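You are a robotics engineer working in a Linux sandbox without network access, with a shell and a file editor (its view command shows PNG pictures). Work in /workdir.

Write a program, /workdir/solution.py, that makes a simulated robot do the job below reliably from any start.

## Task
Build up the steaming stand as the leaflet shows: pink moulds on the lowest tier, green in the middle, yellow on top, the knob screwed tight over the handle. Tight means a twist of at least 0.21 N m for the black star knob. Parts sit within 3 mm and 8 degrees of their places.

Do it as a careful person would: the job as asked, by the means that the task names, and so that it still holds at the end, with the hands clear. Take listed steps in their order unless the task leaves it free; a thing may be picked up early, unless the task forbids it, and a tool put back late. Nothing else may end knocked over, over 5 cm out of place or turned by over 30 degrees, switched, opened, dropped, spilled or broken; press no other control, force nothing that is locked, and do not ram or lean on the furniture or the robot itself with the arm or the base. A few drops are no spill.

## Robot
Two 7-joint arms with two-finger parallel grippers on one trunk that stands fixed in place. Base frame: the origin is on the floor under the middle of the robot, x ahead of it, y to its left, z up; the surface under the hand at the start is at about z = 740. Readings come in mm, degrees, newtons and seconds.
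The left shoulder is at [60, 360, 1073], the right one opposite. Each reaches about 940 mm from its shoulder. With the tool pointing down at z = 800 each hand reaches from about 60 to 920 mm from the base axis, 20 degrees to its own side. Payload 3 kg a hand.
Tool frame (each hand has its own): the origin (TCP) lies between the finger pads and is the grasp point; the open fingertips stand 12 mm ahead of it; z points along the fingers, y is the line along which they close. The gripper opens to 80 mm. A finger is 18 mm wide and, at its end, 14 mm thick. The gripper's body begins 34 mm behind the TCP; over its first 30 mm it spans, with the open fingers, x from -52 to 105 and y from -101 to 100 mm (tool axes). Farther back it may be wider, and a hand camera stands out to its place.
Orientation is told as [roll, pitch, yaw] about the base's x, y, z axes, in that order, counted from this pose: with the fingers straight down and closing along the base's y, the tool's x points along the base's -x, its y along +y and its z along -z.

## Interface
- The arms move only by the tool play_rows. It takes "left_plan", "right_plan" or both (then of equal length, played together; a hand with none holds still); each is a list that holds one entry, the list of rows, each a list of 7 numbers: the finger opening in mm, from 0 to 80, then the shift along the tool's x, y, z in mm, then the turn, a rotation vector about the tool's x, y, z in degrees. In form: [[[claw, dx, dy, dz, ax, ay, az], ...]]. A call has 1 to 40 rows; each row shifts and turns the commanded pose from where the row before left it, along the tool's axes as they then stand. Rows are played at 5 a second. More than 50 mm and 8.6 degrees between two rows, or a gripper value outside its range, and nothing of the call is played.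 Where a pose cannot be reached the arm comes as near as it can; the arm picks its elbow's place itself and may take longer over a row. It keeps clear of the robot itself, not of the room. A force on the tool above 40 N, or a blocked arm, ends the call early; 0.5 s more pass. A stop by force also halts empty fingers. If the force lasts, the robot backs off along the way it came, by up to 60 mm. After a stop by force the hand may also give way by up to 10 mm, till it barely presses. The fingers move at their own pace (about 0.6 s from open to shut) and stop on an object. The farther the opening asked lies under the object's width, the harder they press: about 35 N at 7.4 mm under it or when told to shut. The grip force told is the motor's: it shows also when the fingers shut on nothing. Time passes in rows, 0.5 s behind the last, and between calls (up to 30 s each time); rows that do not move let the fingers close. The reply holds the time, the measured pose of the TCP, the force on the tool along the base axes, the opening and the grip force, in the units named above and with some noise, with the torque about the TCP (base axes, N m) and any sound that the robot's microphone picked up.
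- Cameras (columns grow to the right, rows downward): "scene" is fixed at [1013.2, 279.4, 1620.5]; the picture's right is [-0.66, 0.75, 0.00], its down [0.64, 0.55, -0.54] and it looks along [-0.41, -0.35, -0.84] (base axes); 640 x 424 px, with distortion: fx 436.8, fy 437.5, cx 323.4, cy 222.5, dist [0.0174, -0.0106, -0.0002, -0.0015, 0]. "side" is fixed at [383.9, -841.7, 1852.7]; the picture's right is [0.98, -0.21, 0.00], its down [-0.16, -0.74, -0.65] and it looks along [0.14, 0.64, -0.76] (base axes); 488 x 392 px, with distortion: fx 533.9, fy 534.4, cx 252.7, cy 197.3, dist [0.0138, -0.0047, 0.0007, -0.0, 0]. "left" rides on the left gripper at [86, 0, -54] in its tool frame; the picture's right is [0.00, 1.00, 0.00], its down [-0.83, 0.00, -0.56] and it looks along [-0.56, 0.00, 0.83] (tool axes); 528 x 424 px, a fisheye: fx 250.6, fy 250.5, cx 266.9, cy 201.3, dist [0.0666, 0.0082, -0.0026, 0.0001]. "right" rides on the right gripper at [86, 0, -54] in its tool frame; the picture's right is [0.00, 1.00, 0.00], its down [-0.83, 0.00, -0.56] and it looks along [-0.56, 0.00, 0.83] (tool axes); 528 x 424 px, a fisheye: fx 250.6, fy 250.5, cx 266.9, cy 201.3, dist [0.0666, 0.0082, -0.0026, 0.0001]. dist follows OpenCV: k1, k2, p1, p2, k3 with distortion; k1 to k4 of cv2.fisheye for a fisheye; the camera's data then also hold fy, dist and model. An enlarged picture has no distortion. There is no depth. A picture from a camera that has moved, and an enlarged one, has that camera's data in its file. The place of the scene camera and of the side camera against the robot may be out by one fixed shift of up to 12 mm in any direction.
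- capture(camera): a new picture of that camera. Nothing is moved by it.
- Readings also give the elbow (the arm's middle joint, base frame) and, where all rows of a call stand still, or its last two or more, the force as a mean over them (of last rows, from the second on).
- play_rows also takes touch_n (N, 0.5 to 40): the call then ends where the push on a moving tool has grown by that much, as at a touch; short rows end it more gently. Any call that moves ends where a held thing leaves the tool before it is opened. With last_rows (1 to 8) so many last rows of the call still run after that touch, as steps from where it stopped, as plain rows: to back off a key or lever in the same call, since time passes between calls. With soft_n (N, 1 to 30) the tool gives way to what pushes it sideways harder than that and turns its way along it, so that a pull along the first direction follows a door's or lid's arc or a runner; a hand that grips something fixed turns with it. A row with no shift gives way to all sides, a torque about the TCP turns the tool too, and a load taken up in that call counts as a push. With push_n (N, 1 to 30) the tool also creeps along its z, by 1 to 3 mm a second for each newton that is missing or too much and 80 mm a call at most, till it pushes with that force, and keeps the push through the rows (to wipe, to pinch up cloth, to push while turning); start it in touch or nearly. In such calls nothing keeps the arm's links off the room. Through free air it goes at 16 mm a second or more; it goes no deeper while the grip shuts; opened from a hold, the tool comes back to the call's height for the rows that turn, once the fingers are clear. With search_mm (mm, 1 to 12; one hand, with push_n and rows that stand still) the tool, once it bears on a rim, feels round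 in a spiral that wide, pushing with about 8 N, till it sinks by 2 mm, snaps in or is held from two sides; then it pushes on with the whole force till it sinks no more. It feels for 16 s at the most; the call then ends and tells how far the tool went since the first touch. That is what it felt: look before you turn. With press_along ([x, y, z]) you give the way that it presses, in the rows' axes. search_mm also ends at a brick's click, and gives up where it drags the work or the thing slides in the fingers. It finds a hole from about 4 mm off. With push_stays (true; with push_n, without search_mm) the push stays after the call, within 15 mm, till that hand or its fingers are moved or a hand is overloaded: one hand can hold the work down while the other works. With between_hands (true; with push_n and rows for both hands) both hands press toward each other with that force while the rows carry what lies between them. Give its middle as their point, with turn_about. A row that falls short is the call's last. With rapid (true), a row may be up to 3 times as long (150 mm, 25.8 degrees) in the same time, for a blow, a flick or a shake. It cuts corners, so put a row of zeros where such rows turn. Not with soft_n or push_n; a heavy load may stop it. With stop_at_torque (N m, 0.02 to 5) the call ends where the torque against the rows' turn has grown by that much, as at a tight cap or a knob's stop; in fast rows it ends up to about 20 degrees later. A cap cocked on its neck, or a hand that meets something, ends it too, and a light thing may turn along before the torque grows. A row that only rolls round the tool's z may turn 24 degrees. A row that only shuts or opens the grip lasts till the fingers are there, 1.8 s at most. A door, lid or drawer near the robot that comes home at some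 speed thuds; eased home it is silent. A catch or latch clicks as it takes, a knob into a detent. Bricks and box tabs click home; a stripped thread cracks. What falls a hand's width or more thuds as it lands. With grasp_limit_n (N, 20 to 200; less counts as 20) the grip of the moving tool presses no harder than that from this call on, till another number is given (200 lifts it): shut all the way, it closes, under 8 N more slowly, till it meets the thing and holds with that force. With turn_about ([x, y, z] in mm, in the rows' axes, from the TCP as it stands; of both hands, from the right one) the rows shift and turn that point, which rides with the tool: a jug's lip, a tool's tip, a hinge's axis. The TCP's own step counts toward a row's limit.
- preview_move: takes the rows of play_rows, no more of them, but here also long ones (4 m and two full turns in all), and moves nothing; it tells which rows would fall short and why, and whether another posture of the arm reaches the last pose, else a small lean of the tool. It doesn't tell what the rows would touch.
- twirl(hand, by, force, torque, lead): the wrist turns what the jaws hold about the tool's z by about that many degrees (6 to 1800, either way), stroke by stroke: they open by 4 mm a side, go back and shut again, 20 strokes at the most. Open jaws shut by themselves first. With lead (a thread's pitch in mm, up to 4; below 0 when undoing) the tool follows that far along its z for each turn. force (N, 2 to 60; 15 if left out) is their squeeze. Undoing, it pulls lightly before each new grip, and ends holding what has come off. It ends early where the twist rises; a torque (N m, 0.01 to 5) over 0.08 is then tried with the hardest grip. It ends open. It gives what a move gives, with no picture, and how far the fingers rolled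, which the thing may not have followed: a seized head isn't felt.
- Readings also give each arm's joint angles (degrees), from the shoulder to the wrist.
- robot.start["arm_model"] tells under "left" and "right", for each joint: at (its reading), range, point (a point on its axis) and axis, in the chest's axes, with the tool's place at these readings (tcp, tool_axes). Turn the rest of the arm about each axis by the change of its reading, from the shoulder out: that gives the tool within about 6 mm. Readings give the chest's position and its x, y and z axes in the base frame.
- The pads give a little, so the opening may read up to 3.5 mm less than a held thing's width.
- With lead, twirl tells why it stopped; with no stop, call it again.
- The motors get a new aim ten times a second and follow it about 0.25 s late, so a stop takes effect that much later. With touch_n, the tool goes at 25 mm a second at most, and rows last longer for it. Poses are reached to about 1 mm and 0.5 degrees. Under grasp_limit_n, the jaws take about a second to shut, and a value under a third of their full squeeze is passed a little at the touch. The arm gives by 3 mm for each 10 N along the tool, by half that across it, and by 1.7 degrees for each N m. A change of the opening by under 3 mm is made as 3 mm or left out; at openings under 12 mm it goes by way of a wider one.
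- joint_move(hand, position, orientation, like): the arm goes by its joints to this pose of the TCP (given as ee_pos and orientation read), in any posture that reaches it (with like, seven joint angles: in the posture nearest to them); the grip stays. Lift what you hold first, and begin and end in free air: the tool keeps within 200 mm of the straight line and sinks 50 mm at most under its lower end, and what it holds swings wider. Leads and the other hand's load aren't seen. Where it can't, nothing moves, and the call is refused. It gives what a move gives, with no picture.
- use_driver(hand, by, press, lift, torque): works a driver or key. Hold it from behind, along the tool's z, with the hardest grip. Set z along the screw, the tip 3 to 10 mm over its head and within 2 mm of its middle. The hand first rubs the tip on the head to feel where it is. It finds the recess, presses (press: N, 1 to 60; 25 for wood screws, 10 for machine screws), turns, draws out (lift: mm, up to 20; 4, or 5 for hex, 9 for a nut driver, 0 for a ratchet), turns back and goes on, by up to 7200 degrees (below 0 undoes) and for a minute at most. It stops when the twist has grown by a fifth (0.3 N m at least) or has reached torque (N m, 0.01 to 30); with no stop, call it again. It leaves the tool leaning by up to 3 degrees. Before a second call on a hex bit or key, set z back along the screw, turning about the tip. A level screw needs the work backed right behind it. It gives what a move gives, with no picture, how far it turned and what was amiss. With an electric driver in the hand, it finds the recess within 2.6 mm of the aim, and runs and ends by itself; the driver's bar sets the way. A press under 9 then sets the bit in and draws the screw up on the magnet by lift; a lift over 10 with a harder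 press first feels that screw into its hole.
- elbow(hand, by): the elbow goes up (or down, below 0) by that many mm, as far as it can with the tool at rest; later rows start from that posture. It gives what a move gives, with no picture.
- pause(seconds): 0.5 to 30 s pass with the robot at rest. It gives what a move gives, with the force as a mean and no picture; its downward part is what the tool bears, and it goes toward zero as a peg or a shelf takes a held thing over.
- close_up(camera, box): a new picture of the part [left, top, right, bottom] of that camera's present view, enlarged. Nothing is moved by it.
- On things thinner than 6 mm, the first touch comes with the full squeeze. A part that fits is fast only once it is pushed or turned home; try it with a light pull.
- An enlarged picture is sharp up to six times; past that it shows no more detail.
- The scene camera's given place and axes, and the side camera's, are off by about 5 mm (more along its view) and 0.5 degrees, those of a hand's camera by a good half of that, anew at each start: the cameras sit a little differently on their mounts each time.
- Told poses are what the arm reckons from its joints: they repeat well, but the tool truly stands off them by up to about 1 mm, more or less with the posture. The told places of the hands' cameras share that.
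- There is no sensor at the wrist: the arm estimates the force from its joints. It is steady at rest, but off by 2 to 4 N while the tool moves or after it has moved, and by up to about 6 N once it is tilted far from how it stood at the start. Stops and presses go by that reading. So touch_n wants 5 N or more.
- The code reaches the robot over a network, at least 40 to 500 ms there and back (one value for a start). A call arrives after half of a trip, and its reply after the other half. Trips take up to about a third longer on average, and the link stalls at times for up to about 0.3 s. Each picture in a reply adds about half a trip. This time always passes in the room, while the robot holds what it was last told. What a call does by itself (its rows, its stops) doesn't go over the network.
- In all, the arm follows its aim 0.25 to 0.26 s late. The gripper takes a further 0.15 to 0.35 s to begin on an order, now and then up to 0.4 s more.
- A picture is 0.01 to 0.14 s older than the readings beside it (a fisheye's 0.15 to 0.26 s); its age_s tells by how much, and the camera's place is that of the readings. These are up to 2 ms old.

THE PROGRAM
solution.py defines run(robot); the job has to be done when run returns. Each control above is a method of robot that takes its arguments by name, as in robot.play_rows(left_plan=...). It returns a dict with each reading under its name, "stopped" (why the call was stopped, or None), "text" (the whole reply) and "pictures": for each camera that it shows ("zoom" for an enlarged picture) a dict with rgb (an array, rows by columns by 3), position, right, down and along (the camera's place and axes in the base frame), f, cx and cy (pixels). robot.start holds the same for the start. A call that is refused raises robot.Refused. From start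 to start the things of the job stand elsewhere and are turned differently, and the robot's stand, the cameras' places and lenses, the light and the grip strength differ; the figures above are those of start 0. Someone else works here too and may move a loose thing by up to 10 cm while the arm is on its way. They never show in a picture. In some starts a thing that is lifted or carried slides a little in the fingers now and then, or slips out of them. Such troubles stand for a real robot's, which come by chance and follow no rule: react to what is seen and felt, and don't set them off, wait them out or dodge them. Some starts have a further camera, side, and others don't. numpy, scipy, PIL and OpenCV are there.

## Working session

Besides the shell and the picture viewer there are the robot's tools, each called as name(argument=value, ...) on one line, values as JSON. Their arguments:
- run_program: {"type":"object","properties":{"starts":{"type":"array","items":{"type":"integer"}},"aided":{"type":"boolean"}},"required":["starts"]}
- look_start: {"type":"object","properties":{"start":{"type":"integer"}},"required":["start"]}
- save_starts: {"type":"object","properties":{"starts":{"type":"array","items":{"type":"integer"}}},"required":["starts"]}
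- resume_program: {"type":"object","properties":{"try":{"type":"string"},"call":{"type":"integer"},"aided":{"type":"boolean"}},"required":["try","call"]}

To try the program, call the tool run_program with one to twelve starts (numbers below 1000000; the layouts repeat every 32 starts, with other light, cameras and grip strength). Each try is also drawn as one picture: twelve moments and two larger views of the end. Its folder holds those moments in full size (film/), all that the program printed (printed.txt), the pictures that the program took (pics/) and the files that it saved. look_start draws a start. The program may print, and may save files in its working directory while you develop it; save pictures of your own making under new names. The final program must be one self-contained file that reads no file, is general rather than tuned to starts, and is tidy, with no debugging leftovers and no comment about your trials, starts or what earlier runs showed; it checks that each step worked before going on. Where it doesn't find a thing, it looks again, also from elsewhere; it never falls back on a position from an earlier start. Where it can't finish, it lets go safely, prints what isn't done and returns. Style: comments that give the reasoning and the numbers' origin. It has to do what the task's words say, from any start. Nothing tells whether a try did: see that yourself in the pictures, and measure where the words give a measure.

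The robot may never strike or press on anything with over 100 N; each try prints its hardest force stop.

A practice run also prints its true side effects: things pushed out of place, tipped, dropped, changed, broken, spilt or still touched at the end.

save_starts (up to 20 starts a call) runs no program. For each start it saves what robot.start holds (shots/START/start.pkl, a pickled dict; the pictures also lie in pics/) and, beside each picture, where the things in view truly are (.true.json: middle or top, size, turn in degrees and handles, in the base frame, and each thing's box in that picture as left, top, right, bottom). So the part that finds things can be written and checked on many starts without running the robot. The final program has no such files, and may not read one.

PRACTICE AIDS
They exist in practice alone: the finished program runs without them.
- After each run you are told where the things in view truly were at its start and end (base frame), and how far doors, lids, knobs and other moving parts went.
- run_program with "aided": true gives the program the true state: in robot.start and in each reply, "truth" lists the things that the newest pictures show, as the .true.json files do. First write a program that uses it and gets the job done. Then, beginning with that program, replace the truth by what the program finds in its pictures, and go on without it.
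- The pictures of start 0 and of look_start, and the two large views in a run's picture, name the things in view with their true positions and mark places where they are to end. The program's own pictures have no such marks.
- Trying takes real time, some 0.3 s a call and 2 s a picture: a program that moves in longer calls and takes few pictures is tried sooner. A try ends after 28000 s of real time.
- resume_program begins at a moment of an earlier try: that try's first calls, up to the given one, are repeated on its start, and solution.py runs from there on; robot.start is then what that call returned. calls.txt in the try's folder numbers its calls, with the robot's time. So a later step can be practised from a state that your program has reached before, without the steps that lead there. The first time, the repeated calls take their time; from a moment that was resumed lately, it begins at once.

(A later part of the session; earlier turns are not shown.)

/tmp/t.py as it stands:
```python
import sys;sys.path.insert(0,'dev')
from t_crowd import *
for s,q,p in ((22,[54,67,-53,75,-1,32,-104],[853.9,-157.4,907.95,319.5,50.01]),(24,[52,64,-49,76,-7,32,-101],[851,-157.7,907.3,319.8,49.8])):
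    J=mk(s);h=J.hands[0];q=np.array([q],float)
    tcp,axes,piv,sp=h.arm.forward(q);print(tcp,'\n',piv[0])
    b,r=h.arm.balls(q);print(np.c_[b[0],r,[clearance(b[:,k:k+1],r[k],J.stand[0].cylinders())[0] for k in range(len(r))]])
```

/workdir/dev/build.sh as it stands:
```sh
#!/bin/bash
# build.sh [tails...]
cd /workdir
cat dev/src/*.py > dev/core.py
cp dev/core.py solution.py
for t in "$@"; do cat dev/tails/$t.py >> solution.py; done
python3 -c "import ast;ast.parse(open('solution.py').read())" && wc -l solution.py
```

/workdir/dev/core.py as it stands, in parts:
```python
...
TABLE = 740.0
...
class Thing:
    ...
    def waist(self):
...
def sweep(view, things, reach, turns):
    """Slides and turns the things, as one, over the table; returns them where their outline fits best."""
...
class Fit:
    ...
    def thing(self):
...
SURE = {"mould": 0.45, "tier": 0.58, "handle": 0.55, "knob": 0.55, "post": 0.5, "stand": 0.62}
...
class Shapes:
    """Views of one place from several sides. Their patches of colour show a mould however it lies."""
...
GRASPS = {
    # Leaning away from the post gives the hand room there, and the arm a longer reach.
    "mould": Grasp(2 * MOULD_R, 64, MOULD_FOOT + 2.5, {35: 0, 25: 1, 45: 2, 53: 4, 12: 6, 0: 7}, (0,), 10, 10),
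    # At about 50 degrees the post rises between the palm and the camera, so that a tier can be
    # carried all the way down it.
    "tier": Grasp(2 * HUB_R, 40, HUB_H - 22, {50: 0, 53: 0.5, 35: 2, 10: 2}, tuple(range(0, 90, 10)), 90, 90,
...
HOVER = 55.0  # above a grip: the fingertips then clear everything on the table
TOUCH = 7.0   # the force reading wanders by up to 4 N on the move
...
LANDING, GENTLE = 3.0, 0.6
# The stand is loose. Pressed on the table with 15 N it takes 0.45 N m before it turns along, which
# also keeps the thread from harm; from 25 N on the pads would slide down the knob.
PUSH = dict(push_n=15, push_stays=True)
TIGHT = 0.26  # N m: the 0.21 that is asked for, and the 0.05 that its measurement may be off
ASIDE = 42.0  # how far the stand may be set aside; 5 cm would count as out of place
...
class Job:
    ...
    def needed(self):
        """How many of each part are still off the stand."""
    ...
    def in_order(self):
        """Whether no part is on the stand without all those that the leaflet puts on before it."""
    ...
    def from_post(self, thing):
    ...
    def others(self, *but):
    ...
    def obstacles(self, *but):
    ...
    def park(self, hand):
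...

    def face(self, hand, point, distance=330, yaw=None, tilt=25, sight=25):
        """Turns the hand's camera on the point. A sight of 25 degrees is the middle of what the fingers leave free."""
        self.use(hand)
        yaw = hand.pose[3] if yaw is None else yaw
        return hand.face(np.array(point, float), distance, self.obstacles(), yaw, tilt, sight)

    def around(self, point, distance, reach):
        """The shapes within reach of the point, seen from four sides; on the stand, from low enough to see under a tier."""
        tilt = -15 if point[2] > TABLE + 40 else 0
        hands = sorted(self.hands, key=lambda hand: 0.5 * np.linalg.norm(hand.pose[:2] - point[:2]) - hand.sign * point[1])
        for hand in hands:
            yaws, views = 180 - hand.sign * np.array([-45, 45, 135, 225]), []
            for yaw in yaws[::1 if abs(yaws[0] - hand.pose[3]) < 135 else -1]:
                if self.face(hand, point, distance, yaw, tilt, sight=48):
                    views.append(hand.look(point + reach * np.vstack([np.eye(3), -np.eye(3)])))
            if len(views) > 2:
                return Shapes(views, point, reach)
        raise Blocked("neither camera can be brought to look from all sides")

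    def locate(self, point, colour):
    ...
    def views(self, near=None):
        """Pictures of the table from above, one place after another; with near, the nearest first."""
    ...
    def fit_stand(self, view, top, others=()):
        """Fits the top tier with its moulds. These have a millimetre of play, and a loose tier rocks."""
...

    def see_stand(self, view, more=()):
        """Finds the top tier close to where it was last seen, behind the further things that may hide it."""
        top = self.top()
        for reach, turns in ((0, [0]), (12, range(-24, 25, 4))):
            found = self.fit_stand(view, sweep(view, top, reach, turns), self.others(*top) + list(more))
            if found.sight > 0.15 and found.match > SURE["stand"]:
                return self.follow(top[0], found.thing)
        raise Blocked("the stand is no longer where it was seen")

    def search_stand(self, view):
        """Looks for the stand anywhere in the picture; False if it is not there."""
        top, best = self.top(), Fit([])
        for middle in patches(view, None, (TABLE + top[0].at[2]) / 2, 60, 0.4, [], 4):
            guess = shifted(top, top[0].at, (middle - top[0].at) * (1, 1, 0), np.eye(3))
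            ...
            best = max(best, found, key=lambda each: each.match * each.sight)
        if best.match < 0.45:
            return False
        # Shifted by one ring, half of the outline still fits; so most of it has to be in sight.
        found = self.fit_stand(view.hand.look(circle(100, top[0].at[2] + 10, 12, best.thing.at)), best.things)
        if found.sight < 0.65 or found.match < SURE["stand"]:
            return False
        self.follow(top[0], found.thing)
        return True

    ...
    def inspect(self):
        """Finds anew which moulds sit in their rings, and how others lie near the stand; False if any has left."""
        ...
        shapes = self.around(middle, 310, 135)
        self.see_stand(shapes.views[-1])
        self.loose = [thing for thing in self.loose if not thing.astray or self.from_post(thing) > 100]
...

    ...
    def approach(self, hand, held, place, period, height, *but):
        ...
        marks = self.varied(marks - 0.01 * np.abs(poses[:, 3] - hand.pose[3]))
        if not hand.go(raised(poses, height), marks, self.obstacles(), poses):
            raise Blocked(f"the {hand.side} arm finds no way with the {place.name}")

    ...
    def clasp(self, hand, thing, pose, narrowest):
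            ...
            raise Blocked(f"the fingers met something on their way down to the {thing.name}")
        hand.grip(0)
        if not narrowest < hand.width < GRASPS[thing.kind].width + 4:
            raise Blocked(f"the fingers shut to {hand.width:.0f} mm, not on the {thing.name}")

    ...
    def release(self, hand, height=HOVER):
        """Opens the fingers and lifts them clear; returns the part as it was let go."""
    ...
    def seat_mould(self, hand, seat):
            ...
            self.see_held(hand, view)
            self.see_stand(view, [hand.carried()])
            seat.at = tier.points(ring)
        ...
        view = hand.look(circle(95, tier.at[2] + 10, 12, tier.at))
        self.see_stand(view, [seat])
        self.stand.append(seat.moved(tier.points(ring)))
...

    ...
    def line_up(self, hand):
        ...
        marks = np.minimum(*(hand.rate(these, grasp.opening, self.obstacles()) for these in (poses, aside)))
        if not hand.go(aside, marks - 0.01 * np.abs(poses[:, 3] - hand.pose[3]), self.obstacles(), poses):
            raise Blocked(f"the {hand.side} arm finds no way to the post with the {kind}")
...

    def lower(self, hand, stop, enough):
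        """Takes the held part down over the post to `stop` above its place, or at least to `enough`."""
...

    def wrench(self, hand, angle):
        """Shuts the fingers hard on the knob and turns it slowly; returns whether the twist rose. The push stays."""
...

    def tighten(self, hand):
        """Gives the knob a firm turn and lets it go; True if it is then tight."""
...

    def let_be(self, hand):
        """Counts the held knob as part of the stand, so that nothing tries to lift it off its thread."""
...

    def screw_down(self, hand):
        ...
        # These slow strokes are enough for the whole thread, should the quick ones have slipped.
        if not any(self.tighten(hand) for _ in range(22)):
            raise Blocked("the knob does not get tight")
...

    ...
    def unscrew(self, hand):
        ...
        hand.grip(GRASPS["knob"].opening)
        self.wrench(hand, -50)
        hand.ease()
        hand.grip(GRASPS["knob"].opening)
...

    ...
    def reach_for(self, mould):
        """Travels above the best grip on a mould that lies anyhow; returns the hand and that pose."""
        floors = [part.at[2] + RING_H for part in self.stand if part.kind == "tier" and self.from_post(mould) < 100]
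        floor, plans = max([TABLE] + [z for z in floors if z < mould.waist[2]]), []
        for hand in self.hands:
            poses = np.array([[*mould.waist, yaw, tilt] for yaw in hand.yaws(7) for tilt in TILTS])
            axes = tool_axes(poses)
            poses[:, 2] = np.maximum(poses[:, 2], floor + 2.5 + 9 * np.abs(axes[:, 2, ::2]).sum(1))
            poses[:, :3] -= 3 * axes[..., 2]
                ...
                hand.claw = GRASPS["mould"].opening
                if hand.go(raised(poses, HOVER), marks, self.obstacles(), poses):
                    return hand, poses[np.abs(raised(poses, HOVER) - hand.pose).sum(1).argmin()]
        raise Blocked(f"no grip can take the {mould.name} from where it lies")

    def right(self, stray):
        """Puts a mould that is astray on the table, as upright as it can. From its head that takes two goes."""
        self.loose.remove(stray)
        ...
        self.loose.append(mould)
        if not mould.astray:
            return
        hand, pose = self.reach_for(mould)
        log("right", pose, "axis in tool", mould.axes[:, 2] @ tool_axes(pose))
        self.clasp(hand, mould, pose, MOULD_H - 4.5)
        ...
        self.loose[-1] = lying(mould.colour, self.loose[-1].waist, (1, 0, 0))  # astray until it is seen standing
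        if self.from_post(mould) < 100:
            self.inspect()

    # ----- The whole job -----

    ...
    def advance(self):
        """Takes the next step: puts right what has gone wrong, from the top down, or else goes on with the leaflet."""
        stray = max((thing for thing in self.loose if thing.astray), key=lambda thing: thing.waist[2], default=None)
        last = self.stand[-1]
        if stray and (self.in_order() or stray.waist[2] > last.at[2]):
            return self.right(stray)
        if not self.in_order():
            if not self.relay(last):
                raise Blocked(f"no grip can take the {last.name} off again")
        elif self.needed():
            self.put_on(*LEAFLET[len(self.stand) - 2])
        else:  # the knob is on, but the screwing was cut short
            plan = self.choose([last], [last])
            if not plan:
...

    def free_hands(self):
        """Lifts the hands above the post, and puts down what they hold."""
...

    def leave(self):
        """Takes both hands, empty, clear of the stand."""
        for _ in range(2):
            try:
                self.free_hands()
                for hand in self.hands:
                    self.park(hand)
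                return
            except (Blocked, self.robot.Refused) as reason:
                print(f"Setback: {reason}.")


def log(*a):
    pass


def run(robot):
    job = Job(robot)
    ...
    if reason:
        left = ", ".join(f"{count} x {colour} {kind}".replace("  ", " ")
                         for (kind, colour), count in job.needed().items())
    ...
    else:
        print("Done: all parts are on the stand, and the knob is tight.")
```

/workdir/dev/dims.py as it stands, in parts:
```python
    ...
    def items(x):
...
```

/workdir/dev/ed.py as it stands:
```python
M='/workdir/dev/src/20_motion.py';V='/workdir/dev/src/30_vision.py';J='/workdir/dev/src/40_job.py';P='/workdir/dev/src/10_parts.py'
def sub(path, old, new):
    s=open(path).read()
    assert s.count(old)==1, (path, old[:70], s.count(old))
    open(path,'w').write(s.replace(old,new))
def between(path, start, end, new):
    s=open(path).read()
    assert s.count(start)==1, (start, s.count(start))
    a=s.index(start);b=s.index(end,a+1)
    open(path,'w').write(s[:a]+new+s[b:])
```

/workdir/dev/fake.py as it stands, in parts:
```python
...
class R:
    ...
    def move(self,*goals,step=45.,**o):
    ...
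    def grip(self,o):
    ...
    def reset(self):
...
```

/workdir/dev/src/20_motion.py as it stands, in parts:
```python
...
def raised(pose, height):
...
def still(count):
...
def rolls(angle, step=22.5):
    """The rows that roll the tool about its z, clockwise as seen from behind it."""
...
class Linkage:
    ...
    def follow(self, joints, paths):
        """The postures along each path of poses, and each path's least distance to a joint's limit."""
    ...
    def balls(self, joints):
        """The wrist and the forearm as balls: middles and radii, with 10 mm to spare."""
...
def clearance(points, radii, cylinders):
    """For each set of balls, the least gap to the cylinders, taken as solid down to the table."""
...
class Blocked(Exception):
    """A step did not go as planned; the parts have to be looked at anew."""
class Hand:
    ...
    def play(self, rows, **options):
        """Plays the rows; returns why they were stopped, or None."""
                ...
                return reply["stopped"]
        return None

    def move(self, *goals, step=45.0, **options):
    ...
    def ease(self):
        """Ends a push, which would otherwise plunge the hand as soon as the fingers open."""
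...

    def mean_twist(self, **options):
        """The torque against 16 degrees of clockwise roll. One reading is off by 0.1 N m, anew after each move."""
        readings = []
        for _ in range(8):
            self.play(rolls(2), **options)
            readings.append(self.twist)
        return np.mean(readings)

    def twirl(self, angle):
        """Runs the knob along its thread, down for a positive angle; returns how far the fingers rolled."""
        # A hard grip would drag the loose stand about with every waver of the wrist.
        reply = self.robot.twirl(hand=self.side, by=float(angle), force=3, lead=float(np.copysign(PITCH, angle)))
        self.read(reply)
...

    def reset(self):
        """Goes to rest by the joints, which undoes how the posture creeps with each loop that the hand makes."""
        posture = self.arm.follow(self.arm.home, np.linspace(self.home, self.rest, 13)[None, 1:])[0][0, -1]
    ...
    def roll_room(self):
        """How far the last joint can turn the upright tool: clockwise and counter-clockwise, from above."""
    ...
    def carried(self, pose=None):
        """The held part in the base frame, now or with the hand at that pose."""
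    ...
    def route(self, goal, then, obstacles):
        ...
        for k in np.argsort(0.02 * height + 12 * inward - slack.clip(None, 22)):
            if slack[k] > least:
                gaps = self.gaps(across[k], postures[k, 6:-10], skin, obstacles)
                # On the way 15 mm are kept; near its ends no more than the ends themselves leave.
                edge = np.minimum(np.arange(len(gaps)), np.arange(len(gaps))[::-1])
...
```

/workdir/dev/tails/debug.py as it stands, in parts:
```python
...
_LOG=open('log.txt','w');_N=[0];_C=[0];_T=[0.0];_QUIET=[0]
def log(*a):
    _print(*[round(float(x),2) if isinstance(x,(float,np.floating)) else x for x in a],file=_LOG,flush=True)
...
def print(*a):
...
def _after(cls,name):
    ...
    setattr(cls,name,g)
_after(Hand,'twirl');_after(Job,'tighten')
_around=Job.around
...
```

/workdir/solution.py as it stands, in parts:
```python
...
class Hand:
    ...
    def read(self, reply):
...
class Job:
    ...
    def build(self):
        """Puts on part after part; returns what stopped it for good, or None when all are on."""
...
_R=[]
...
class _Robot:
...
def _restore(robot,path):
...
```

```bash
cd /workdir; grep -nE "^== |PRINT|^fit|^shape|^search|AROUND|TRUTH|^right" runs/047_start24/log.txt | awk -F: '$1>744' | cut -c1-210 | head -150
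```

```text
748:fit 183 right knob 1 m 0.98 s 1.0 at [649.12 -26.76 919.92] yaw 11.2 lean 0.14 d [2.98 1.63 0.52]
750:== inspect c387 t=1066
760:   AROUND shapes396 [(149, 63), (-135, 63), (-45, 63), (43, 33)] yellow [682, -69, 872] t13; yellow [608, -58, 873] t29
761:fit 184 right tier 5 m 0.56 s 0.43 at [649.43 -26.07 860.  ] yaw -96.51 lean 0.67 d [3.14 2.17 0.  ]
762:fit 185 right tier 1 m 0.71 s 0.24 at [649.22 -26.28 860.  ] yaw -96.52 lean 0.05 d [2.92 1.96 0.  ]
763:fit 186 right tier 5 m 0.54 s 0.42 at [649.5  -24.78 860.  ] yaw -97.71 lean 1.71 d [0.7  0.96 0.  ]
764:fit 187 right tier 1 m 0.92 s 0.11 at [649.26 -26.01 860.  ] yaw -96.57 lean 0.36 d [ 0.47 -0.27  0.  ]
765:shape yellow [684.43 -70.32 854.  ] share 1.0 lean 11.8 off [-0.99  0.84  5.32]
766:shape yellow [693.57   9.15 854.  ] share 0.98 lean 0.61 off [ 0.14  0.51 -0.03]
767:shape yellow [614.1  18.3 854. ] share 0.99 lean 1.03 off [  6.17 -19.82   9.54]
768:shape yellow [604.95 -61.18 854.  ] share 0.99 lean 20.77 off [4.53 7.81 5.76]
769:search yellow share 0.99 waist [683.31 -69.97 875.85] axis [ 0.28 -0.24  0.93] lean 21.65
771:search yellow share 0.98 waist [609.78 -52.01 873.7 ] axis [ 0.37  0.26 -0.89] lean 153.03
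774:search yellow share 0.98 waist [620.57  -1.23 880.58] axis [-0.   -0.02  1.  ] lean 1.06
777:shape green [611.86  16.87 808.  ] share 0.98 lean 1.44 off [1.32 0.28 0.4 ]
778:shape green [605.51 -62.88 808.  ] share 0.97 lean 2.21 off [-1.42  1.04 -0.27]
779:shape green [685.26 -69.22 808.  ] share 0.96 lean 1.61 off [  4.24 -18.     9.88]
780:shape green [691.61  10.53 808.  ] share 0.94 lean 0.5 off [ 0.68 -2.34 -0.03]
781:search green share 0.96 waist [689.42 -87.04 835.22] axis [ 0.   -0.02  1.  ] lean 1.27
784:shape pink [691.6   11.18 762.  ] share 0.91 lean 0.92 off [ 1.11 -1.65  0.16]
785:shape pink [611.77  16.34 762.  ] share 0.95 lean 0.69 off [ 0.87  2.11 -0.13]
786:shape pink [606.61 -63.49 762.  ] share 0.96 lean 0.32 off [-2.99  0.9  -0.17]
787:shape pink [686.45 -68.65 762.  ] share 0.93 lean 1.1 off [-0.91 -1.57 -0.49]
788:PRINT Setback: a mould has left its ring.
789:TRUTH steaming stand base [649, -26, 837] t0; pink [692, 9, 775] t0; pink [613, 18, 775] t0; pink [604, -62, 775] t0; pink [684, -70, 775] t0; steaming tier [649, -26, 837] t0; green [604, -61, 821] t0; gre
790:== free_hands c397 t=1084
793:fit 188 right tier 2 m 0.5 s 0.14 at [953.93  29.41 860.  ] yaw -128.46 lean 0.85 d [-0.82 -0.21  0.  ]
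794:fit 189 right tier 1 m 0.5 s 0.19 at [953.93  29.41 860.  ] yaw -128.46 lean 0.85 d [-0.82 -0.21  0.  ]
795:fit 190 right tier 2 m 0.56 s 0.89 at [651.41 -25.9  860.  ] yaw -95.6 lean 0.99 d [-1.09  1.98  0.  ]
796:fit 191 right tier 1 m 0.52 s 0.85 at [650.05 -26.44 860.  ] yaw -96.58 lean 0.7 d [-2.46  1.44  0.  ]
797:fit 192 right tier 2 m 0.25 s 0.15 at [962.36  -1.84 860.  ] yaw -91.19 lean 1.43 d [0.36 2.04 0.  ]
798:fit 193 right tier 1 m 0.25 s 0.21 at [962.36  -1.84 860.  ] yaw -91.19 lean 1.43 d [0.36 2.04 0.  ]
799:fit 194 right tier 2 m 0.57 s 0.89 at [651.42 -25.87 860.  ] yaw -95.62 lean 1.02 d [ 0.92 -2.74  0.  ]
800:fit 195 right tier 1 m 0.52 s 0.85 at [650.09 -26.47 860.  ] yaw -96.51 lean 0.63 d [-0.42 -3.34  0.  ]
802:fit 196 right tier 2 m 0.59 s 0.89 at [650.12 -25.84 860.  ] yaw -96.33 lean 0.52 d [-1.3   0.03 -0.  ]
803:fit 197 right tier 1 m 0.51 s 0.86 at [649.59 -26.05 860.  ] yaw -96.5 lean 0.31 d [-1.83 -0.18 -0.  ]
806:fit 198 right tier 2 m 0.44 s 0.23 at [935.34  43.03 860.  ] yaw -120.8 lean 0.99 d [-0.51  0.61  0.  ]
807:fit 199 right tier 1 m 0.44 s 0.31 at [935.34  43.03 860.  ] yaw -120.8 lean 0.99 d [-0.51  0.61  0.  ]
808:fit 200 right tier 2 m 0.52 s 0.89 at [650.3  -25.2  860.01] yaw -96.33 lean 2.85 d [-0.55  2.13  0.01]
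809:fit 201 right tier 1 m 0.48 s 0.86 at [650.14 -25.66 860.01] yaw -96.52 lean 2.2 d [-0.72  1.67  0.01]
810:fit 202 right tier 2 m 0.43 s 0.25 at [927.35  46.09 860.  ] yaw -114.22 lean 0.84 d [ 0.49 -1.58  0.  ]
811:fit 203 right tier 1 m 0.43 s 0.34 at [927.35  46.09 860.  ] yaw -114.22 lean 0.84 d [ 0.49 -1.58  0.  ]
812:fit 204 right tier 2 m 0.41 s 0.18 at [577.57 273.16 860.  ] yaw -134.56 lean 1.45 d [-0.79 -6.01  0.  ]
813:fit 205 right tier 1 m 0.33 s 0.22 at [579.81 273.23 860.  ] yaw -136.34 lean 1.68 d [ 1.46 -5.94  0.  ]
815:fit 206 right tier 2 m 0.58 s 0.89 at [649.88 -25.63 860.  ] yaw -96.59 lean 1.07 d [-0.43 -0.43 -0.01]
816:fit 207 right tier 1 m 0.47 s 0.87 at [649.52 -25.65 860.  ] yaw -96.48 lean 1.86 d [-0.78 -0.45 -0.01]
819:fit 208 right tier 2 m 0.43 s 0.62 at [659.03 -27.29 860.  ] yaw -93.86 lean 1.19 d [ 2.38 -1.31  0.  ]
820:fit 209 right tier 1 m 0.41 s 0.53 at [659.31 -26.92 860.  ] yaw -94.93 lean 1.25 d [ 2.66 -0.94  0.  ]
821:fit 210 right tier 2 m 0.62 s 0.57 at [648.89 -25.6  860.  ] yaw -96.92 lean 1.48 d [-1.52 -0.62  0.  ]
822:fit 211 right tier 2 m 0.24 s 0.56 at [942.69 137.01 860.  ] yaw -130.21 lean 1.58 d [ 2.28 -3.26  0.  ]
823:fit 212 right tier 1 m 0.31 s 0.75 at [938.34 140.75 860.  ] yaw -131.64 lean 1.72 d [-2.06  0.49  0.  ]
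824:fit 213 right tier 2 m 0.63 s 0.57 at [648.91 -25.62 860.  ] yaw -96.9 lean 1.48 d [-2.    0.87  0.  ]
826:fit 214 right tier 2 m 0.66 s 0.58 at [649.16 -25.7  860.  ] yaw -96.27 lean 0.66 d [ 0.25 -0.09 -0.  ]
829:fit 215 right tier 2 m 0.0 s 0.0 at [ 973.73 -504.84  860.  ] yaw -68.57 lean 0.0 d [0. 0. 0.]
830:fit 216 right tier 1 m 0.0 s 0.0 at [ 973.73 -504.84  860.  ] yaw -68.57 lean 0.0 d [0. 0. 0.]
831:fit 217 right tier 2 m 0.42 s 0.7 at [641.66  10.02 860.  ] yaw -142.33 lean 0.37 d [ 1.68 -3.14  0.  ]
832:fit 218 right tier 1 m 0.24 s 0.62 at [640.89  11.28 860.  ] yaw -142.3 lean 0.76 d [ 0.91 -1.87  0.  ]
833:fit 219 right tier 2 m 0.49 s 0.6 at [649.81 -24.33 860.01] yaw -96.01 lean 2.64 d [0.58 0.76 0.01]
834:fit 220 right tier 1 m 0.35 s 0.45 at [649.74 -24.39 860.  ] yaw -95.87 lean 0.65 d [0.51 0.7  0.  ]
835:fit 221 right tier 2 m 0.22 s 0.65 at [ 924.14 -209.1   860.  ] yaw -136.81 lean 1.82 d [-0.83  1.74  0.  ]
836:fit 222 right tier 1 m 0.25 s 0.79 at [ 922.77 -211.57  860.  ] yaw -138.38 lean 1.64 d [-2.21 -0.72  0.  ]
838:fit 223 right tier 2 m 0.62 s 0.6 at [649.55 -24.76 860.  ] yaw -96.01 lean 0.91 d [-0.26 -0.43 -0.01]
839:fit 224 right tier 1 m 0.34 s 0.46 at [648.92 -23.54 860.01] yaw -95.7 lean 2.33 d [-0.89  0.79 -0.  ]
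842:fit 225 right tier 2 m 0.32 s 0.74 at [565.83 -87.62 860.  ] yaw -102.12 lean 0.32 d [ 1.75 -0.06  0.  ]
843:fit 226 right tier 1 m 0.22 s 0.68 at [566.   -87.88 860.  ] yaw -102.68 lean 0.23 d [ 1.92 -0.32  0.  ]
844:fit 227 right tier 2 m 0.38 s 0.3 at [648.9  -27.49 860.  ] yaw -95.82 lean 0.51 d [-0.92 -0.43  0.  ]
845:fit 228 right tier 1 m 0.38 s 0.41 at [648.9  -27.49 860.  ] yaw -95.82 lean 0.51 d [-0.92 -0.43  0.  ]
846:fit 229 right tier 2 m 0.19 s 0.31 at [651.39 -33.69 860.  ] yaw -102.58 lean 0.74 d [-1.43  0.87  0.  ]
847:fit 230 right tier 1 m 0.19 s 0.42 at [651.39 -33.69 860.  ] yaw -102.58 lean 0.74 d [-1.43  0.87  0.  ]
848:fit 231 right tier 2 m 0.26 s 0.24 at [236.51 -31.43 860.  ] yaw -66.33 lean 1.16 d [ 0.93 -2.86  0.  ]
849:fit 232 right tier 1 m 0.26 s 0.26 at [237.54 -30.45 860.  ] yaw -69.12 lean 1.12 d [ 1.97 -1.89  0.  ]
852:fit 233 right tier 2 m 0.19 s 0.74 at [371.61 271.6  860.  ] yaw -139.02 lean 0.65 d [-0.72  0.09  0.  ]
853:fit 234 right tier 1 m 0.26 s 0.66 at [372.28 271.66 860.  ] yaw -139.13 lean 1.9 d [-0.05  0.15  0.  ]
854:fit 235 right tier 2 m 0.34 s 0.38 at [245.31 -42.61 860.  ] yaw -95.02 lean 0.39 d [2.48 1.38 0.  ]
855:fit 236 right tier 1 m 0.39 s 0.12 at [242.76 -43.41 860.  ] yaw -92.08 lean 0.12 d [-0.07  0.58  0.  ]
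856:fit 237 right tier 2 m 0.35 s 0.28 at [628.52 -55.7  860.  ] yaw -65.52 lean 1.3 d [ 0.94 -1.97  0.  ]
857:fit 238 right tier 1 m 0.37 s 0.26 at [628.16 -55.44 860.  ] yaw -64.7 lean 0.98 d [ 0.58 -1.7   0.  ]
858:fit 239 right tier 2 m 0.28 s 0.3 at [631.71  50.06 860.  ] yaw -112.0 lean 0.9 d [-4.12  4.55  0.  ]
859:fit 240 right tier 1 m 0.28 s 0.41 at [631.71  50.06 860.  ] yaw -112.0 lean 0.9 d [-4.12  4.55  0.  ]
863:fit 241 left tier 2 m 0.38 s 0.22 at [598.65 -31.83 860.  ] yaw -53.6 lean 0.64 d [1.72 3.85 0.  ]
864:fit 242 left tier 1 m 0.0 s 0.0 at [600.52 -35.78 860.  ] yaw -56.19 lean 1.56 d [ 3.59 -0.09  0.  ]
865:fit 243 left tier 2 m 0.38 s 0.05 at [475.73 521.31 860.  ] yaw -104.23 lean 0.07 d [ 0.55 -0.25  0.  ]
866:fit 244 left tier 1 m 0.38 s 0.07 at [475.73 521.31 860.  ] yaw -104.23 lean 0.07 d [ 0.55 -0.25  0.  ]
867:fit 245 left tier 2 m 0.34 s 0.56 at [623.08 370.39 860.  ] yaw -83.73 lean 0.82 d [-0.34 -3.43  0.  ]
868:fit 246 left tier 1 m 0.37 s 0.67 at [624.13 372.04 860.  ] yaw -83.03 lean 1.52 d [ 0.7  -1.78  0.  ]
869:fit 247 left tier 2 m 0.32 s 0.47 at [262.31  87.31 860.  ] yaw -106.92 lean 0.15 d [-0.36  0.5   0.  ]
870:fit 248 left tier 1 m 0.26 s 0.27 at [261.19  84.99 860.  ] yaw -105.69 lean 0.43 d [-1.48 -1.82  0.  ]
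873:fit 249 left tier 2 m 0.3 s 0.53 at [744.45 464.18 860.  ] yaw -60.23 lean 1.26 d [-1.8   0.18  0.  ]
874:fit 250 left tier 1 m 0.29 s 0.58 at [744.3  464.67 860.  ] yaw -60.26 lean 1.27 d [-1.95  0.67  0.  ]
875:fit 251 left tier 2 m 0.18 s 0.1 at [925.31 523.26 860.  ] yaw -108.15 lean 0.17 d [0.06 0.01 0.  ]
876:fit 252 left tier 1 m 0.18 s 0.14 at [925.31 523.26 860.  ] yaw -108.15 lean 0.17 d [0.06 0.01 0.  ]
877:fit 253 left tier 2 m 0.42 s 0.77 at [651.51 -21.74 860.  ] yaw -94.53 lean 1.27 d [3.01 2.01 0.  ]
878:fit 254 left tier 1 m 0.32 s 0.66 at [649.23 -24.87 860.01] yaw -96.48 lean 2.25 d [ 0.73 -1.12  0.01]
879:fit 255 left tier 2 m 0.31 s 0.5 at [630.45 -88.89 860.01] yaw -112.99 lean 2.52 d [-1.05 -2.89  0.01]
880:fit 256 left tier 1 m 0.34 s 0.4 at [627.35 -85.03 860.  ] yaw -107.64 lean 1.67 d [-4.15  0.97  0.  ]
884:fit 257 right tier 2 m 0.39 s 0.22 at [ 942.36 -264.83  860.  ] yaw -60.46 lean 0.35 d [ 0.41 -0.94  0.  ]
885:fit 258 right tier 1 m 0.39 s 0.3 at [ 942.36 -264.83  860.  ] yaw -60.46 lean 0.35 d [ 0.41 -0.94  0.  ]
886:fit 259 right tier 2 m 0.53 s 0.11 at [649.25 -82.46 860.  ] yaw -95.77 lean 0.01 d [ 0.55 -0.58  0.  ]
887:fit 260 right tier 1 m 0.53 s 0.16 at [649.25 -82.46 860.  ] yaw -95.77 lean 0.01 d [ 0.55 -0.58  0.  ]
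888:fit 261 right tier 2 m 0.33 s 0.28 at [ 644.16 -539.55  860.  ] yaw -93.33 lean 0.38 d [ 0.71 -0.91  0.  ]
889:fit 262 right tier 1 m 0.32 s 0.29 at [ 644.19 -540.15  860.  ] yaw -93.76 lean 0.3 d [ 0.74 -1.51  0.  ]
890:fit 263 right tier 2 m 0.29 s 0.63 at [ 346.75 -369.97  860.01] yaw -73.92 lean 2.99 d [0.8  1.42 0.01]
891:fit 264 right tier 1 m 0.25 s 0.6 at [ 348.07 -370.73  860.  ] yaw -73.92 lean 1.3 d [2.12 0.66 0.  ]
895:fit 265 left tier 2 m 0.32 s 0.38 at [899.93 149.02 860.  ] yaw -83.81 lean 0.68 d [-2.13 -1.06  0.  ]
896:fit 266 left tier 1 m 0.33 s 0.39 at [899.72 149.43 860.  ] yaw -83.43 lean 0.55 d [-2.34 -0.65  0.  ]
897:fit 267 left tier 2 m 0.41 s 0.88 at [576.97 356.55 860.03] yaw -130.07 lean 4.61 d [ 2.9  -0.03  0.03]
898:fit 268 left tier 1 m 0.32 s 0.88 at [575.12 357.83 860.  ] yaw -129.7 lean 1.0 d [1.06 1.25 0.  ]
899:fit 269 left tier 2 m 0.27 s 0.15 at [484.05 568.54 860.  ] yaw -103.88 lean 0.49 d [-0.27 -1.29  0.  ]
900:fit 270 left tier 1 m 0.27 s 0.21 at [484.05 568.54 860.  ] yaw -103.88 lean 0.49 d [-0.27 -1.29  0.  ]
901:fit 271 left tier 2 m 0.33 s 0.67 at [589.7  455.74 860.  ] yaw -142.63 lean 1.19 d [ 0.89 -0.6   0.  ]
902:fit 272 left tier 1 m 0.29 s 0.74 at [589.69 454.24 860.  ] yaw -144.19 lean 1.05 d [ 0.87 -2.09  0.  ]
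906:fit 273 right tier 2 m 0.42 s 0.4 at [ 638.54 -104.49  860.01] yaw -98.81 lean 3.35 d [ 1.7  -3.87  0.01]
907:fit 274 right tier 1 m 0.51 s 0.45 at [ 639.63 -105.56  860.01] yaw -98.86 lean 2.68 d [ 2.79 -4.94  0.01]
908:fit 275 right tier 2 m 0.4 s 0.29 at [ 977.43 -540.58  860.  ] yaw -92.43 lean 0.68 d [0.34 2.04 0.  ]
909:fit 276 right tier 1 m 0.4 s 0.39 at [ 977.43 -540.58  860.  ] yaw -92.43 lean 0.68 d [0.34 2.04 0.  ]
910:fit 277 right tier 2 m 0.16 s 0.61 at [ 700.8  -553.13  860.  ] yaw -89.54 lean 1.32 d [-0.79 -0.26  0.  ]
911:fit 278 right tier 1 m 0.1 s 0.51 at [ 701.19 -551.78  860.  ] yaw -89.68 lean 1.04 d [-0.4   1.09  0.  ]
912:fit 279 right tier 2 m 0.31 s 0.18 at [ 980.73 -161.83  860.  ] yaw -115.6 lean 0.6 d [-2.61  0.05  0.  ]
913:fit 280 right tier 1 m 0.31 s 0.25 at [ 980.73 -161.83  860.  ] yaw -115.6 lean 0.6 d [-2.61  0.05  0.  ]
917:fit 281 left tier 2 m 0.55 s 0.25 at [647.91 -17.46 860.  ] yaw -100.96 lean 0.83 d [-1.8  -1.36  0.  ]
918:fit 282 left tier 1 m 0.44 s 0.15 at [649.7  -16.19 860.  ] yaw -100.04 lean 0.23 d [-0.   -0.09  0.  ]
919:fit 283 left tier 2 m 0.45 s 0.62 at [648.94 321.42 860.  ] yaw -74.14 lean 2.0 d [-0.51  0.02  0.  ]
920:fit 284 left tier 1 m 0.32 s 0.49 at [649.2  320.62 860.  ] yaw -74.74 lean 1.3 d [-0.26 -0.78  0.  ]
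921:fit 285 left tier 2 m 0.26 s 0.78 at [764.48 496.23 860.01] yaw -88.58 lean 2.29 d [4.27 0.83 0.01]
922:fit 286 left tier 1 m 0.24 s 0.69 at [756.72 499.66 860.  ] yaw -85.0 lean 0.96 d [-3.49  4.26  0.  ]
923:fit 287 left tier 2 m 0.2 s 0.44 at [924.9  551.53 860.  ] yaw -73.96 lean 1.23 d [2.2  0.12 0.  ]
924:fit 288 left tier 1 m 0.14 s 0.54 at [924.83 552.66 860.  ] yaw -72.89 lean 1.16 d [2.13 1.25 0.  ]
926:fit 289 left tier 2 m 0.48 s 0.61 at [649.02 321.47 860.01] yaw -72.78 lean 2.57 d [0.08 0.05 0.  ]
927:fit 290 left tier 1 m 0.43 s 0.46 at [647.37 320.1  860.  ] yaw -73.7 lean 2.0 d [-1.57 -1.33  0.  ]
931:fit 291 right tier 2 m 0.38 s 0.3 at [ 568.34 -537.2   860.  ] yaw -130.07 lean 0.6 d [-3.15 -2.82  0.  ]
932:fit 292 right tier 1 m 0.38 s 0.31 at [ 569.81 -536.7   860.  ] yaw -128.32 lean 0.73 d [-1.67 -2.32  0.  ]
933:fit 293 right tier 2 m 0.34 s 0.77 at [ 212.76 -277.37  860.  ] yaw -85.24 lean 1.48 d [-2.47  1.26  0.  ]
934:fit 294 right tier 1 m 0.34 s 0.7 at [ 213.9  -277.34  860.  ] yaw -86.14 lean 0.9 d [-1.34  1.29  0.  ]
938:fit 295 left tier 2 m 0.28 s 0.31 at [612.91 524.18 860.  ] yaw -129.37 lean 0.32 d [-1.96 -1.55  0.  ]
939:fit 296 left tier 1 m 0.22 s 0.34 at [615.55 524.61 860.  ] yaw -130.9 lean 0.72 d [ 0.67 -1.12  0.  ]
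940:fit 297 left tier 2 m 0.19 s 0.46 at [412.86 541.77 860.  ] yaw -51.42 lean 0.48 d [-1.51  0.29  0.  ]
941:fit 298 left tier 1 m 0.18 s 0.57 at [413.84 542.51 860.  ] yaw -52.35 lean 0.57 d [-0.53  1.04  0.  ]
942:fit 299 left tier 2 m 0.68 s 0.06 at [439.45 647.11 860.  ] yaw -63.67 lean 0.82 d [ 0.32 -1.87  0.  ]
943:fit 300 left tier 2 m 0.33 s 0.89 at [326.66 313.31 860.  ] yaw -51.09 lean 0.19 d [-0.47  0.84  0.  ]
944:fit 301 left tier 1 m 0.34 s 0.86 at [326.28 313.36 860.  ] yaw -50.75 lean 0.48 d [-0.85  0.89  0.  ]
945:PRINT Setback: the stand cannot be found.
946:TRUTH steaming stand base [649, -26, 837] t0; pink [692, 9, 775] t0; pink [613, 18, 775] t0; pink [604, -62, 775] t0; pink [684, -70, 775] t0; steaming tier [649, -26, 837] t0; green [604, -61, 821] t0; gre
947:== free_hands c438 t=1212
957:fit 302 right tier 2 m 0.27 s 0.32 at [ 917.19 -161.79  860.  ] yaw -120.25 lean 0.95 d [ 1.09 -1.66  0.  ]
958:fit 303 right tier 1 m 0.27 s 0.44 at [ 917.19 -161.79  860.  ] yaw -120.25 lean 0.95 d [ 1.09 -1.66  0.  ]
959:fit 304 right tier 2 m 0.26 s 0.68 at [945.01 -27.91 860.  ] yaw -70.64 lean 1.38 d [0.42 1.73 0.  ]
960:fit 305 right tier 1 m 0.22 s 0.55 at [948.08 -28.78 860.  ] yaw -73.69 lean 0.61 d [3.49 0.85 0.  ]
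961:fit 306 right tier 2 m 0.48 s 0.88 at [649.84 -23.17 860.01] yaw -99.22 lean 2.21 d [-0.5  -6.29  0.01]
962:fit 307 right tier 1 m 0.39 s 0.84 at [651.66 -22.41 860.  ] yaw -96.79 lean 1.6 d [ 1.31 -5.52  0.  ]
963:fit 308 right tier 2 m 0.32 s 0.4 at [941.96 -94.61 860.  ] yaw -122.5 lean 0.64 d [-0.39 -0.22  0.  ]
```

```bash
cd /workdir; cp -r dev/src dev/bak/src_c12; cd dev; python3 - <<'EOF'
from ed import *
# --- route: the arm's own room at the goal and beyond
sub(M,'''            if slack[k] > least:
                gaps = self.gaps(across[k], postures[k, 6:-10], skin, obstacles)
''','''            # The goal was rated with a fresh posture; as the elbow really stands, the forearm may lie lower.
            if slack[k] > least and clearance(*self.arm.balls(postures[k, -10:]), obstacles).min() > 0:
                gaps = self.gaps(across[k], postures[k, 6:-10], skin, obstacles)
''')
sub(M,'''    def mean_twist(self, **options):
        """The torque against 16 degrees of clockwise roll. One reading is off by 0.1 N m, anew after each move."""
        readings = []
        for _ in range(8):
            self.play(rolls(2), **options)
            readings.append(self.twist)
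        return np.mean(readings)
''','''    def mean_twist(self, angle, **options):
        """The torque against a roll by that angle. One reading is off by 0.1 N m, anew after each move."""
        readings = []
        for _ in range(8):
            self.play(rolls(angle / 8), **options)
            readings.append(self.twist)
        return np.sign(angle) * np.mean(readings)
''')
sub(M,"force=3, lead","force=2, lead")
# --- job
sub(J,'''# The stand is loose. Pressed on the table with 15 N it takes 0.45 N m before it turns along, which
# also keeps the thread from harm; from 25 N on the pads would slide down the knob.
PUSH = dict(push_n=15, push_stays=True)
''','''# The stand is loose. Pressed on the table with 15 N it takes 0.45 N m before it turns along, which
# also keeps the thread from harm. Undoing that takes more; from 25 N on the pads slide down the knob.
PUSH, UNDOING_PUSH = 15.0, 22.0
''')
between(J,"    def wrench(self, hand, angle):","    def let_be(",'''    def wrench(self, hand, angle, push):
        """Gives the knob a slow, firm turn, to 16 degrees past where it resists; returns the twist that those took."""
        room, past = hand.roll_room()[int(angle < 0)], np.copysign(16, angle)
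        pressing = dict(push_n=push, push_stays=True)
        hand.move(np.r_[hand.pose[:3], hand.pose[3] + np.sign(angle) * max(abs(angle) + 45 - room, 0), 0])
        hand.grip(0)
        if abs(hand.width - GRASPS["knob"].width) > 4:
            raise Blocked("the knob is no longer between the fingers")
        resists = hand.play(np.vstack([still(3), rolls(angle, 5)]), stop_at_torque=0.3, **pressing)
        if resists:  # from here the twist changes by 0.014 N m a degree
            hand.play(still(4), **pressing)
            twist = hand.mean_twist(past, **pressing)
        hand.ease()
        hand.grip(GRASPS["knob"].opening)
        if not resists:
            return 0.0
        # The same roll with open fingers tells how much of that reading was the wrist's own friction.
        hand.play(rolls(-past))
        free = hand.mean_twist(past)
        log("twist", twist, free)
        return twist - free

''')
sub(J,"if not any(self.tighten(hand) for _ in range(22)):","if not any(self.wrench(hand, 110, PUSH) > TIGHT for _ in range(22)):")
between(J,'''        self.wrench(hand, -50)
''','''                hand.grip(0)
                self.stand.pop()''','''        if not any(self.wrench(hand, -60, UNDOING_PUSH) == 0 for _ in range(5)):
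            raise Blocked("the knob does not come loose")
        for _ in range(4):
            self.thread += hand.twirl(-1000)
            if abs(hand.width - GRASPS["knob"].width) < 4:  # it ends holding what has come off
''')
# --- seeing the stand when moulds are astray
between(J,"    def see_stand(self, view, more=()):","    def search_stand(",'''    def see_stand(self, views, more=()):
        """Finds the top tier close to where it was last seen, behind the further things that may hide it."""
        top = self.top()
        for reach, turns in ((0, [0]), (12, range(-24, 25, 4))):
            for view in views:
                found = self.fit_stand(view, sweep(view, top, reach, turns), self.others(*top) + list(more))
                if found.sight > 0.15 and found.match > SURE["stand"]:
                    return self.follow(top[0], found.thing)
        raise Blocked("the stand is no longer where it was seen")

''')
sub(J,"self.see_stand(shapes.views[-1])","self.see_stand(shapes.views[::-1])")
sub(J,"self.see_stand(view, [hand.carried()])","self.see_stand([view], [hand.carried()])")
sub(J,"self.see_stand(view, [seat])","self.see_stand([view], [seat])")
sub(J,'''        if best.match < 0.45:
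            return False
''','''        if best.match < 0.42:
            return False
''')
sub(J,'''        if found.sight < 0.65 or found.match < SURE["stand"]:
            return False
''','''        # Where it was last seen a poorer match will do, as moulds that are astray may cover it.
        unmoved = np.linalg.norm(found.thing.at - top[0].at) < 10
        if found.sight < 0.65 or found.match < SURE["stand"] - 0.17 * unmoved:
            return False
''')
# --- fresh posture
sub(J,'''            if len(views) > 2:
                return Shapes(views, point, reach)
''','''            if len(views) > 2:
                self.refresh(hand)
                return Shapes(views, point, reach)
''')
sub(J,'''    def face(self, hand, point, distance=330''','''    def refresh(self, hand):
        """Gives the arm its usual posture again, which creeps with each loop that the hand makes."""
        self.park(hand)
        hand.reset()

    def go(self, hand, poses, marks, then):
        """Travels to the best of the marked poses, if need be with a fresh posture; False if there is no way."""
        if hand.go(poses, marks, self.obstacles(), then):
            return True
        if not np.isfinite(marks).any():
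            return False
        self.refresh(hand)
        return hand.go(poses, marks, self.obstacles(), then)

    def face(self, hand, point, distance=330''')
sub(M,'''        """Goes to rest by the joints, which undoes how the posture creeps with each loop that the hand makes."""''',
'''        """Goes to rest by the joints, in the posture that lies nearest to that of the start."""''')
sub(J,"if not hand.go(raised(poses, height), marks, self.obstacles(), poses):","if not self.go(hand, raised(poses, height), marks, poses):")
sub(J,"if not hand.go(aside, marks - 0.01 * np.abs(poses[:, 3] - hand.pose[3]), self.obstacles(), poses):","if not self.go(hand, aside, marks - 0.01 * np.abs(poses[:, 3] - hand.pose[3]), poses):")
sub(J,"if hand.go(raised(poses, HOVER), marks, self.obstacles(), poses):","if self.go(hand, raised(poses, HOVER), marks, poses):")
sub(J,'''            for hand in self.hands:
                self.park(hand)
                hand.reset()
''','''            for hand in self.hands:
                self.refresh(hand)
''')
# --- strays
sub(J,'''"""Travels above the best grip on a mould that lies anyhow; returns the hand and that pose."""''','''"""Travels above the best grip on a mould that lies anyhow; returns the hand and that pose, or None."""''')
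sub(J,'''        raise Blocked(f"no grip can take the {mould.name} from where it lies")
''','''        return None
''')
sub(J,'''        """Puts a mould that is astray on the table, as upright as it can. From its head that takes two goes."""''',
'''        """Puts a mould that is astray on the table, as upright as it can; False if it cannot be taken.

        From its head, that takes two goes.
        """''')
sub(J,'''        if not mould.astray:
            return
        hand, pose = self.reach_for(mould)
''','''        plan = mould.astray and self.reach_for(mould)
        if not plan:
            return not mould.astray
        hand, pose = plan
''')
sub(J,'''        if self.from_post(mould) < 100:
            self.inspect()
''','''        if self.from_post(mould) < 100:
            self.inspect()
        return True
''')
between(J,'''        stray = max((thing for thing in self.loose if thing.astray)''','''        if not self.in_order():
''','''        last = self.stand[-1]
        strays = [thing for thing in self.loose if thing.astray and (self.in_order() or thing.waist[2] > last.at[2])]
        if strays:
            # Where the fingers find no room round any of them, a neighbour has to come off first.
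            neighbours = [mould for mould in self.top()[1:] if any(np.linalg.norm(mould.at - s.at) < 95 for s in strays)]
            if not (any(map(self.right, sorted(strays, key=lambda thing: -thing.waist[2])))
                    or any(map(self.relay, neighbours))):
                raise Blocked(f"no grip can take the {strays[0].name} from where it lies")
            return
''')
between(J,"    def leave(self):","def log(",'''    def leave(self):
        """Takes both hands, empty, clear of the stand."""
        for attempt in range(3):
            try:
                for hand in self.hands:
                    if hand.held and attempt:  # with no better place for it, it is let down where it is
                        hand.move(raised(hand.pose, TABLE - hand.carried().at[2]), touch_n=TOUCH)
                        self.release(hand)
                self.free_hands()
                for hand in self.hands:
                    self.park(hand)
                return
            except (Blocked, self.robot.Refused) as reason:
                print(f"Setback: {reason}.")


''')
between(J,'''        left = ", ".join(''','''    else:
        print("Done''','''        left = [f"put on {count} x {colour} {kind}".replace("  ", " ") for (kind, colour), count in job.needed().items()]
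        print(f"Not done, because {reason}. Still to do: {', '.join(left + ['tighten the knob'] * (not job.tight))}.")
''')
sub('/workdir/dev/tails/debug.py',"_after(Hand,'twirl');_after(Job,'tighten')","_after(Hand,'twirl');_after(Job,'wrench')")
EOF
cd ..; dev/build.sh debug; grep -nE "^== (adv|free|uns|rel)|PRINT" runs/047_start4/log.txt | tail -22 | cut -c1-150;  grep -nE "^== (adv|free|uns|rel|rig)|PRINT" runs/047_start24/log.txt | tail -32 | cut -c1-150; ls runs/047_start24/state* | tail -30 | tr '\n' ' '
```

```text
2042 solution.py
755:== advance c388 t=807
765:PRINT Setback: the yellow mould slipped out of the fingers.
767:== free_hands c396 t=820
829:== advance c424 t=879
858:== advance c443 t=916
877:== advance c452 t=934
940:== advance c478 t=986
994:== advance c504 t=1042
1004:PRINT Setback: the knob slipped out of the fingers.
1006:== free_hands c512 t=1058
1053:== advance c531 t=1090
1064:PRINT Setback: the knob slipped out of the fingers.
1066:== free_hands c540 t=1111
1120:== advance c565 t=1158
1215:PRINT Setback: a mould has left its ring.
1217:== free_hands c622 t=1378
1258:== advance c636 t=1410
1259:== relay c636 t=1410 ('knob', array([696.35, -30.72, 919.4 ]))
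1269:== unscrew c643 t=1429 left
1293:PRINT Setback: the knob slipped out of the fingers.
1295:== free_hands c660 t=1541
1305:PRINT Not done, because the knob slipped out of the fingers. Still to go on: 2 x green mould, 1 x knob.
469:== advance c240 t=591
500:== advance c256 t=628
533:== advance c272 t=665
569:== advance c289 t=705
630:== advance c314 t=763
682:== advance c339 t=825
788:PRINT Setback: a mould has left its ring.
790:== free_hands c397 t=1084
945:PRINT Setback: the stand cannot be found.
947:== free_hands c438 t=1212
1006:== advance c459 t=1270
1007:== relay c459 t=1270 ('knob', array([652.44, -24.55, 919.4 ]))
1017:== unscrew c466 t=1290 left
1048:== advance c489 t=1528
1049:== relay c489 t=1528 ('handle', array([649.62, -25.92, 906.  ]))
1066:== advance c502 t=1564
1067:== right c502 t=1564 ('yellow mould', array([620.63,  -0.73, 863.64]))
1084:PRINT Setback: no grip can take the yellow mould from where it lies.
1086:== free_hands c512 t=1583
1139:== advance c526 t=1623
1140:== right c526 t=1623 ('yellow mould', array([620.67,  -0.17, 863.37]))
1156:PRINT Setback: no grip can take the yellow mould from where it lies.
1158:== free_hands c536 t=1644
1219:== advance c557 t=1700
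1220:== right c557 t=1700 ('yellow mould', array([620.3 ,  -0.7 , 863.53]))
1236:PRINT Setback: no grip can take the yellow mould from where it lies.
1238:== free_hands c567 t=1721
1292:== advance c581 t=1759
1293:== right c581 t=1759 ('yellow mould', array([620.99,  -0.54, 863.56]))
1309:PRINT Setback: no grip can take the yellow mould from where it lies.
1311:== free_hands c591 t=1779
1319:PRINT Not done, because no grip can take the yellow mould from where it lies. Still to go on: 1 x green mould, 3 x yellow mould, 1 x handle, 1 x 
runs/047_start24/state272.pkl runs/047_start24/state289.pkl runs/047_start24/state305.pkl runs/047_start24/state314.pkl runs/047_start24/state320.pkl runs/047_start24/state330.pkl runs/047_start24/state339.pkl runs/047_start24/state351.pkl runs/047_start24/state37.pkl runs/047_start24/state387.pkl runs/047_start24/state397.pkl runs/047_start24/state438.pkl runs/047_start24/state448.pkl runs/047_start24/state459.pkl runs/047_start24/state466.pkl runs/047_start24/state489.pkl runs/047_start24/state502.pkl runs/047_start24/state512.pkl runs/047_start24/state515.pkl runs/047_start24/state526.pkl runs/047_start24/state53.pkl runs/047_start24/state536.pkl runs/047_start24/state546.pkl runs/047_start24/state557.pkl runs/047_start24/state567.pkl runs/047_start24/state570.pkl runs/047_start24/state581.pkl runs/047_start24/state591.pkl runs/047_start24/state70.pkl runs/047_start24/state86.pkl 
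```

```bash
cd /workdir; cat > dev/tails/rec.py <<'EOF'


def run(robot):
    path='/workdir/runs/047_start4/state622.pkl' if robot.start['clock']>1300 else '/workdir/runs/047_start24/state397.pkl'
    _R.append(_Robot(robot));J=_restore(_R[0],path)
    for h in J.hands: h.read(robot.start)
    J.setbacks=1
    put=Job.put_on
    class Stop(Exception): pass
    def once(self,*a):
        put(self,*a);raise Stop
    Job.put_on=once
    try: print('result',J.build())
    except Stop: print('rebuilding works')
    J.leave()
EOF
dev/build.sh debug rec; sed -n 620,624p runs/047_start4/calls.txt | cut -c1-100; sed -n 395,399p runs/047_start24/calls.txt | cut -c1-100; python3 -c "import ast;ast.parse(open('solution.py').read())"; timeout 200 python3 dev/fake.py 0 22 24 | cut -c1-400
```

```text
2057 solution.py
620 1378.0 s close_up
621 1378.4 s capture
622 1380.8 s capture
623 1383.3 s play_rows
624 1383.4 s capture
395 1084.8 s close_up
396 1085.7 s capture
397 1089.3 s capture
398 1094.3 s play_rows
399 1094.7 s capture
22 ok gap 1.0 (handle) slack 8 rows 852 cpu 17 pL25 pL12 pR35 pL53 tR50 gR35 gR35 gL45 gL45 tL53 yL35 yR35 yR35 yR35 hR35 kR0 16
24 ok gap 0.5 (handle slide_on/put_on/advance left [645. -30. 921.  75.  37.] [645. -30. 921.  75.  37.]) slack 16 rows 884 cpu 16 pL35 pR35 pL35 pR53 tR50 gR35 gR35 gL45 gL45 tL53 yL35 yR35 yR35 yR35 hL35 kR0 16
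```

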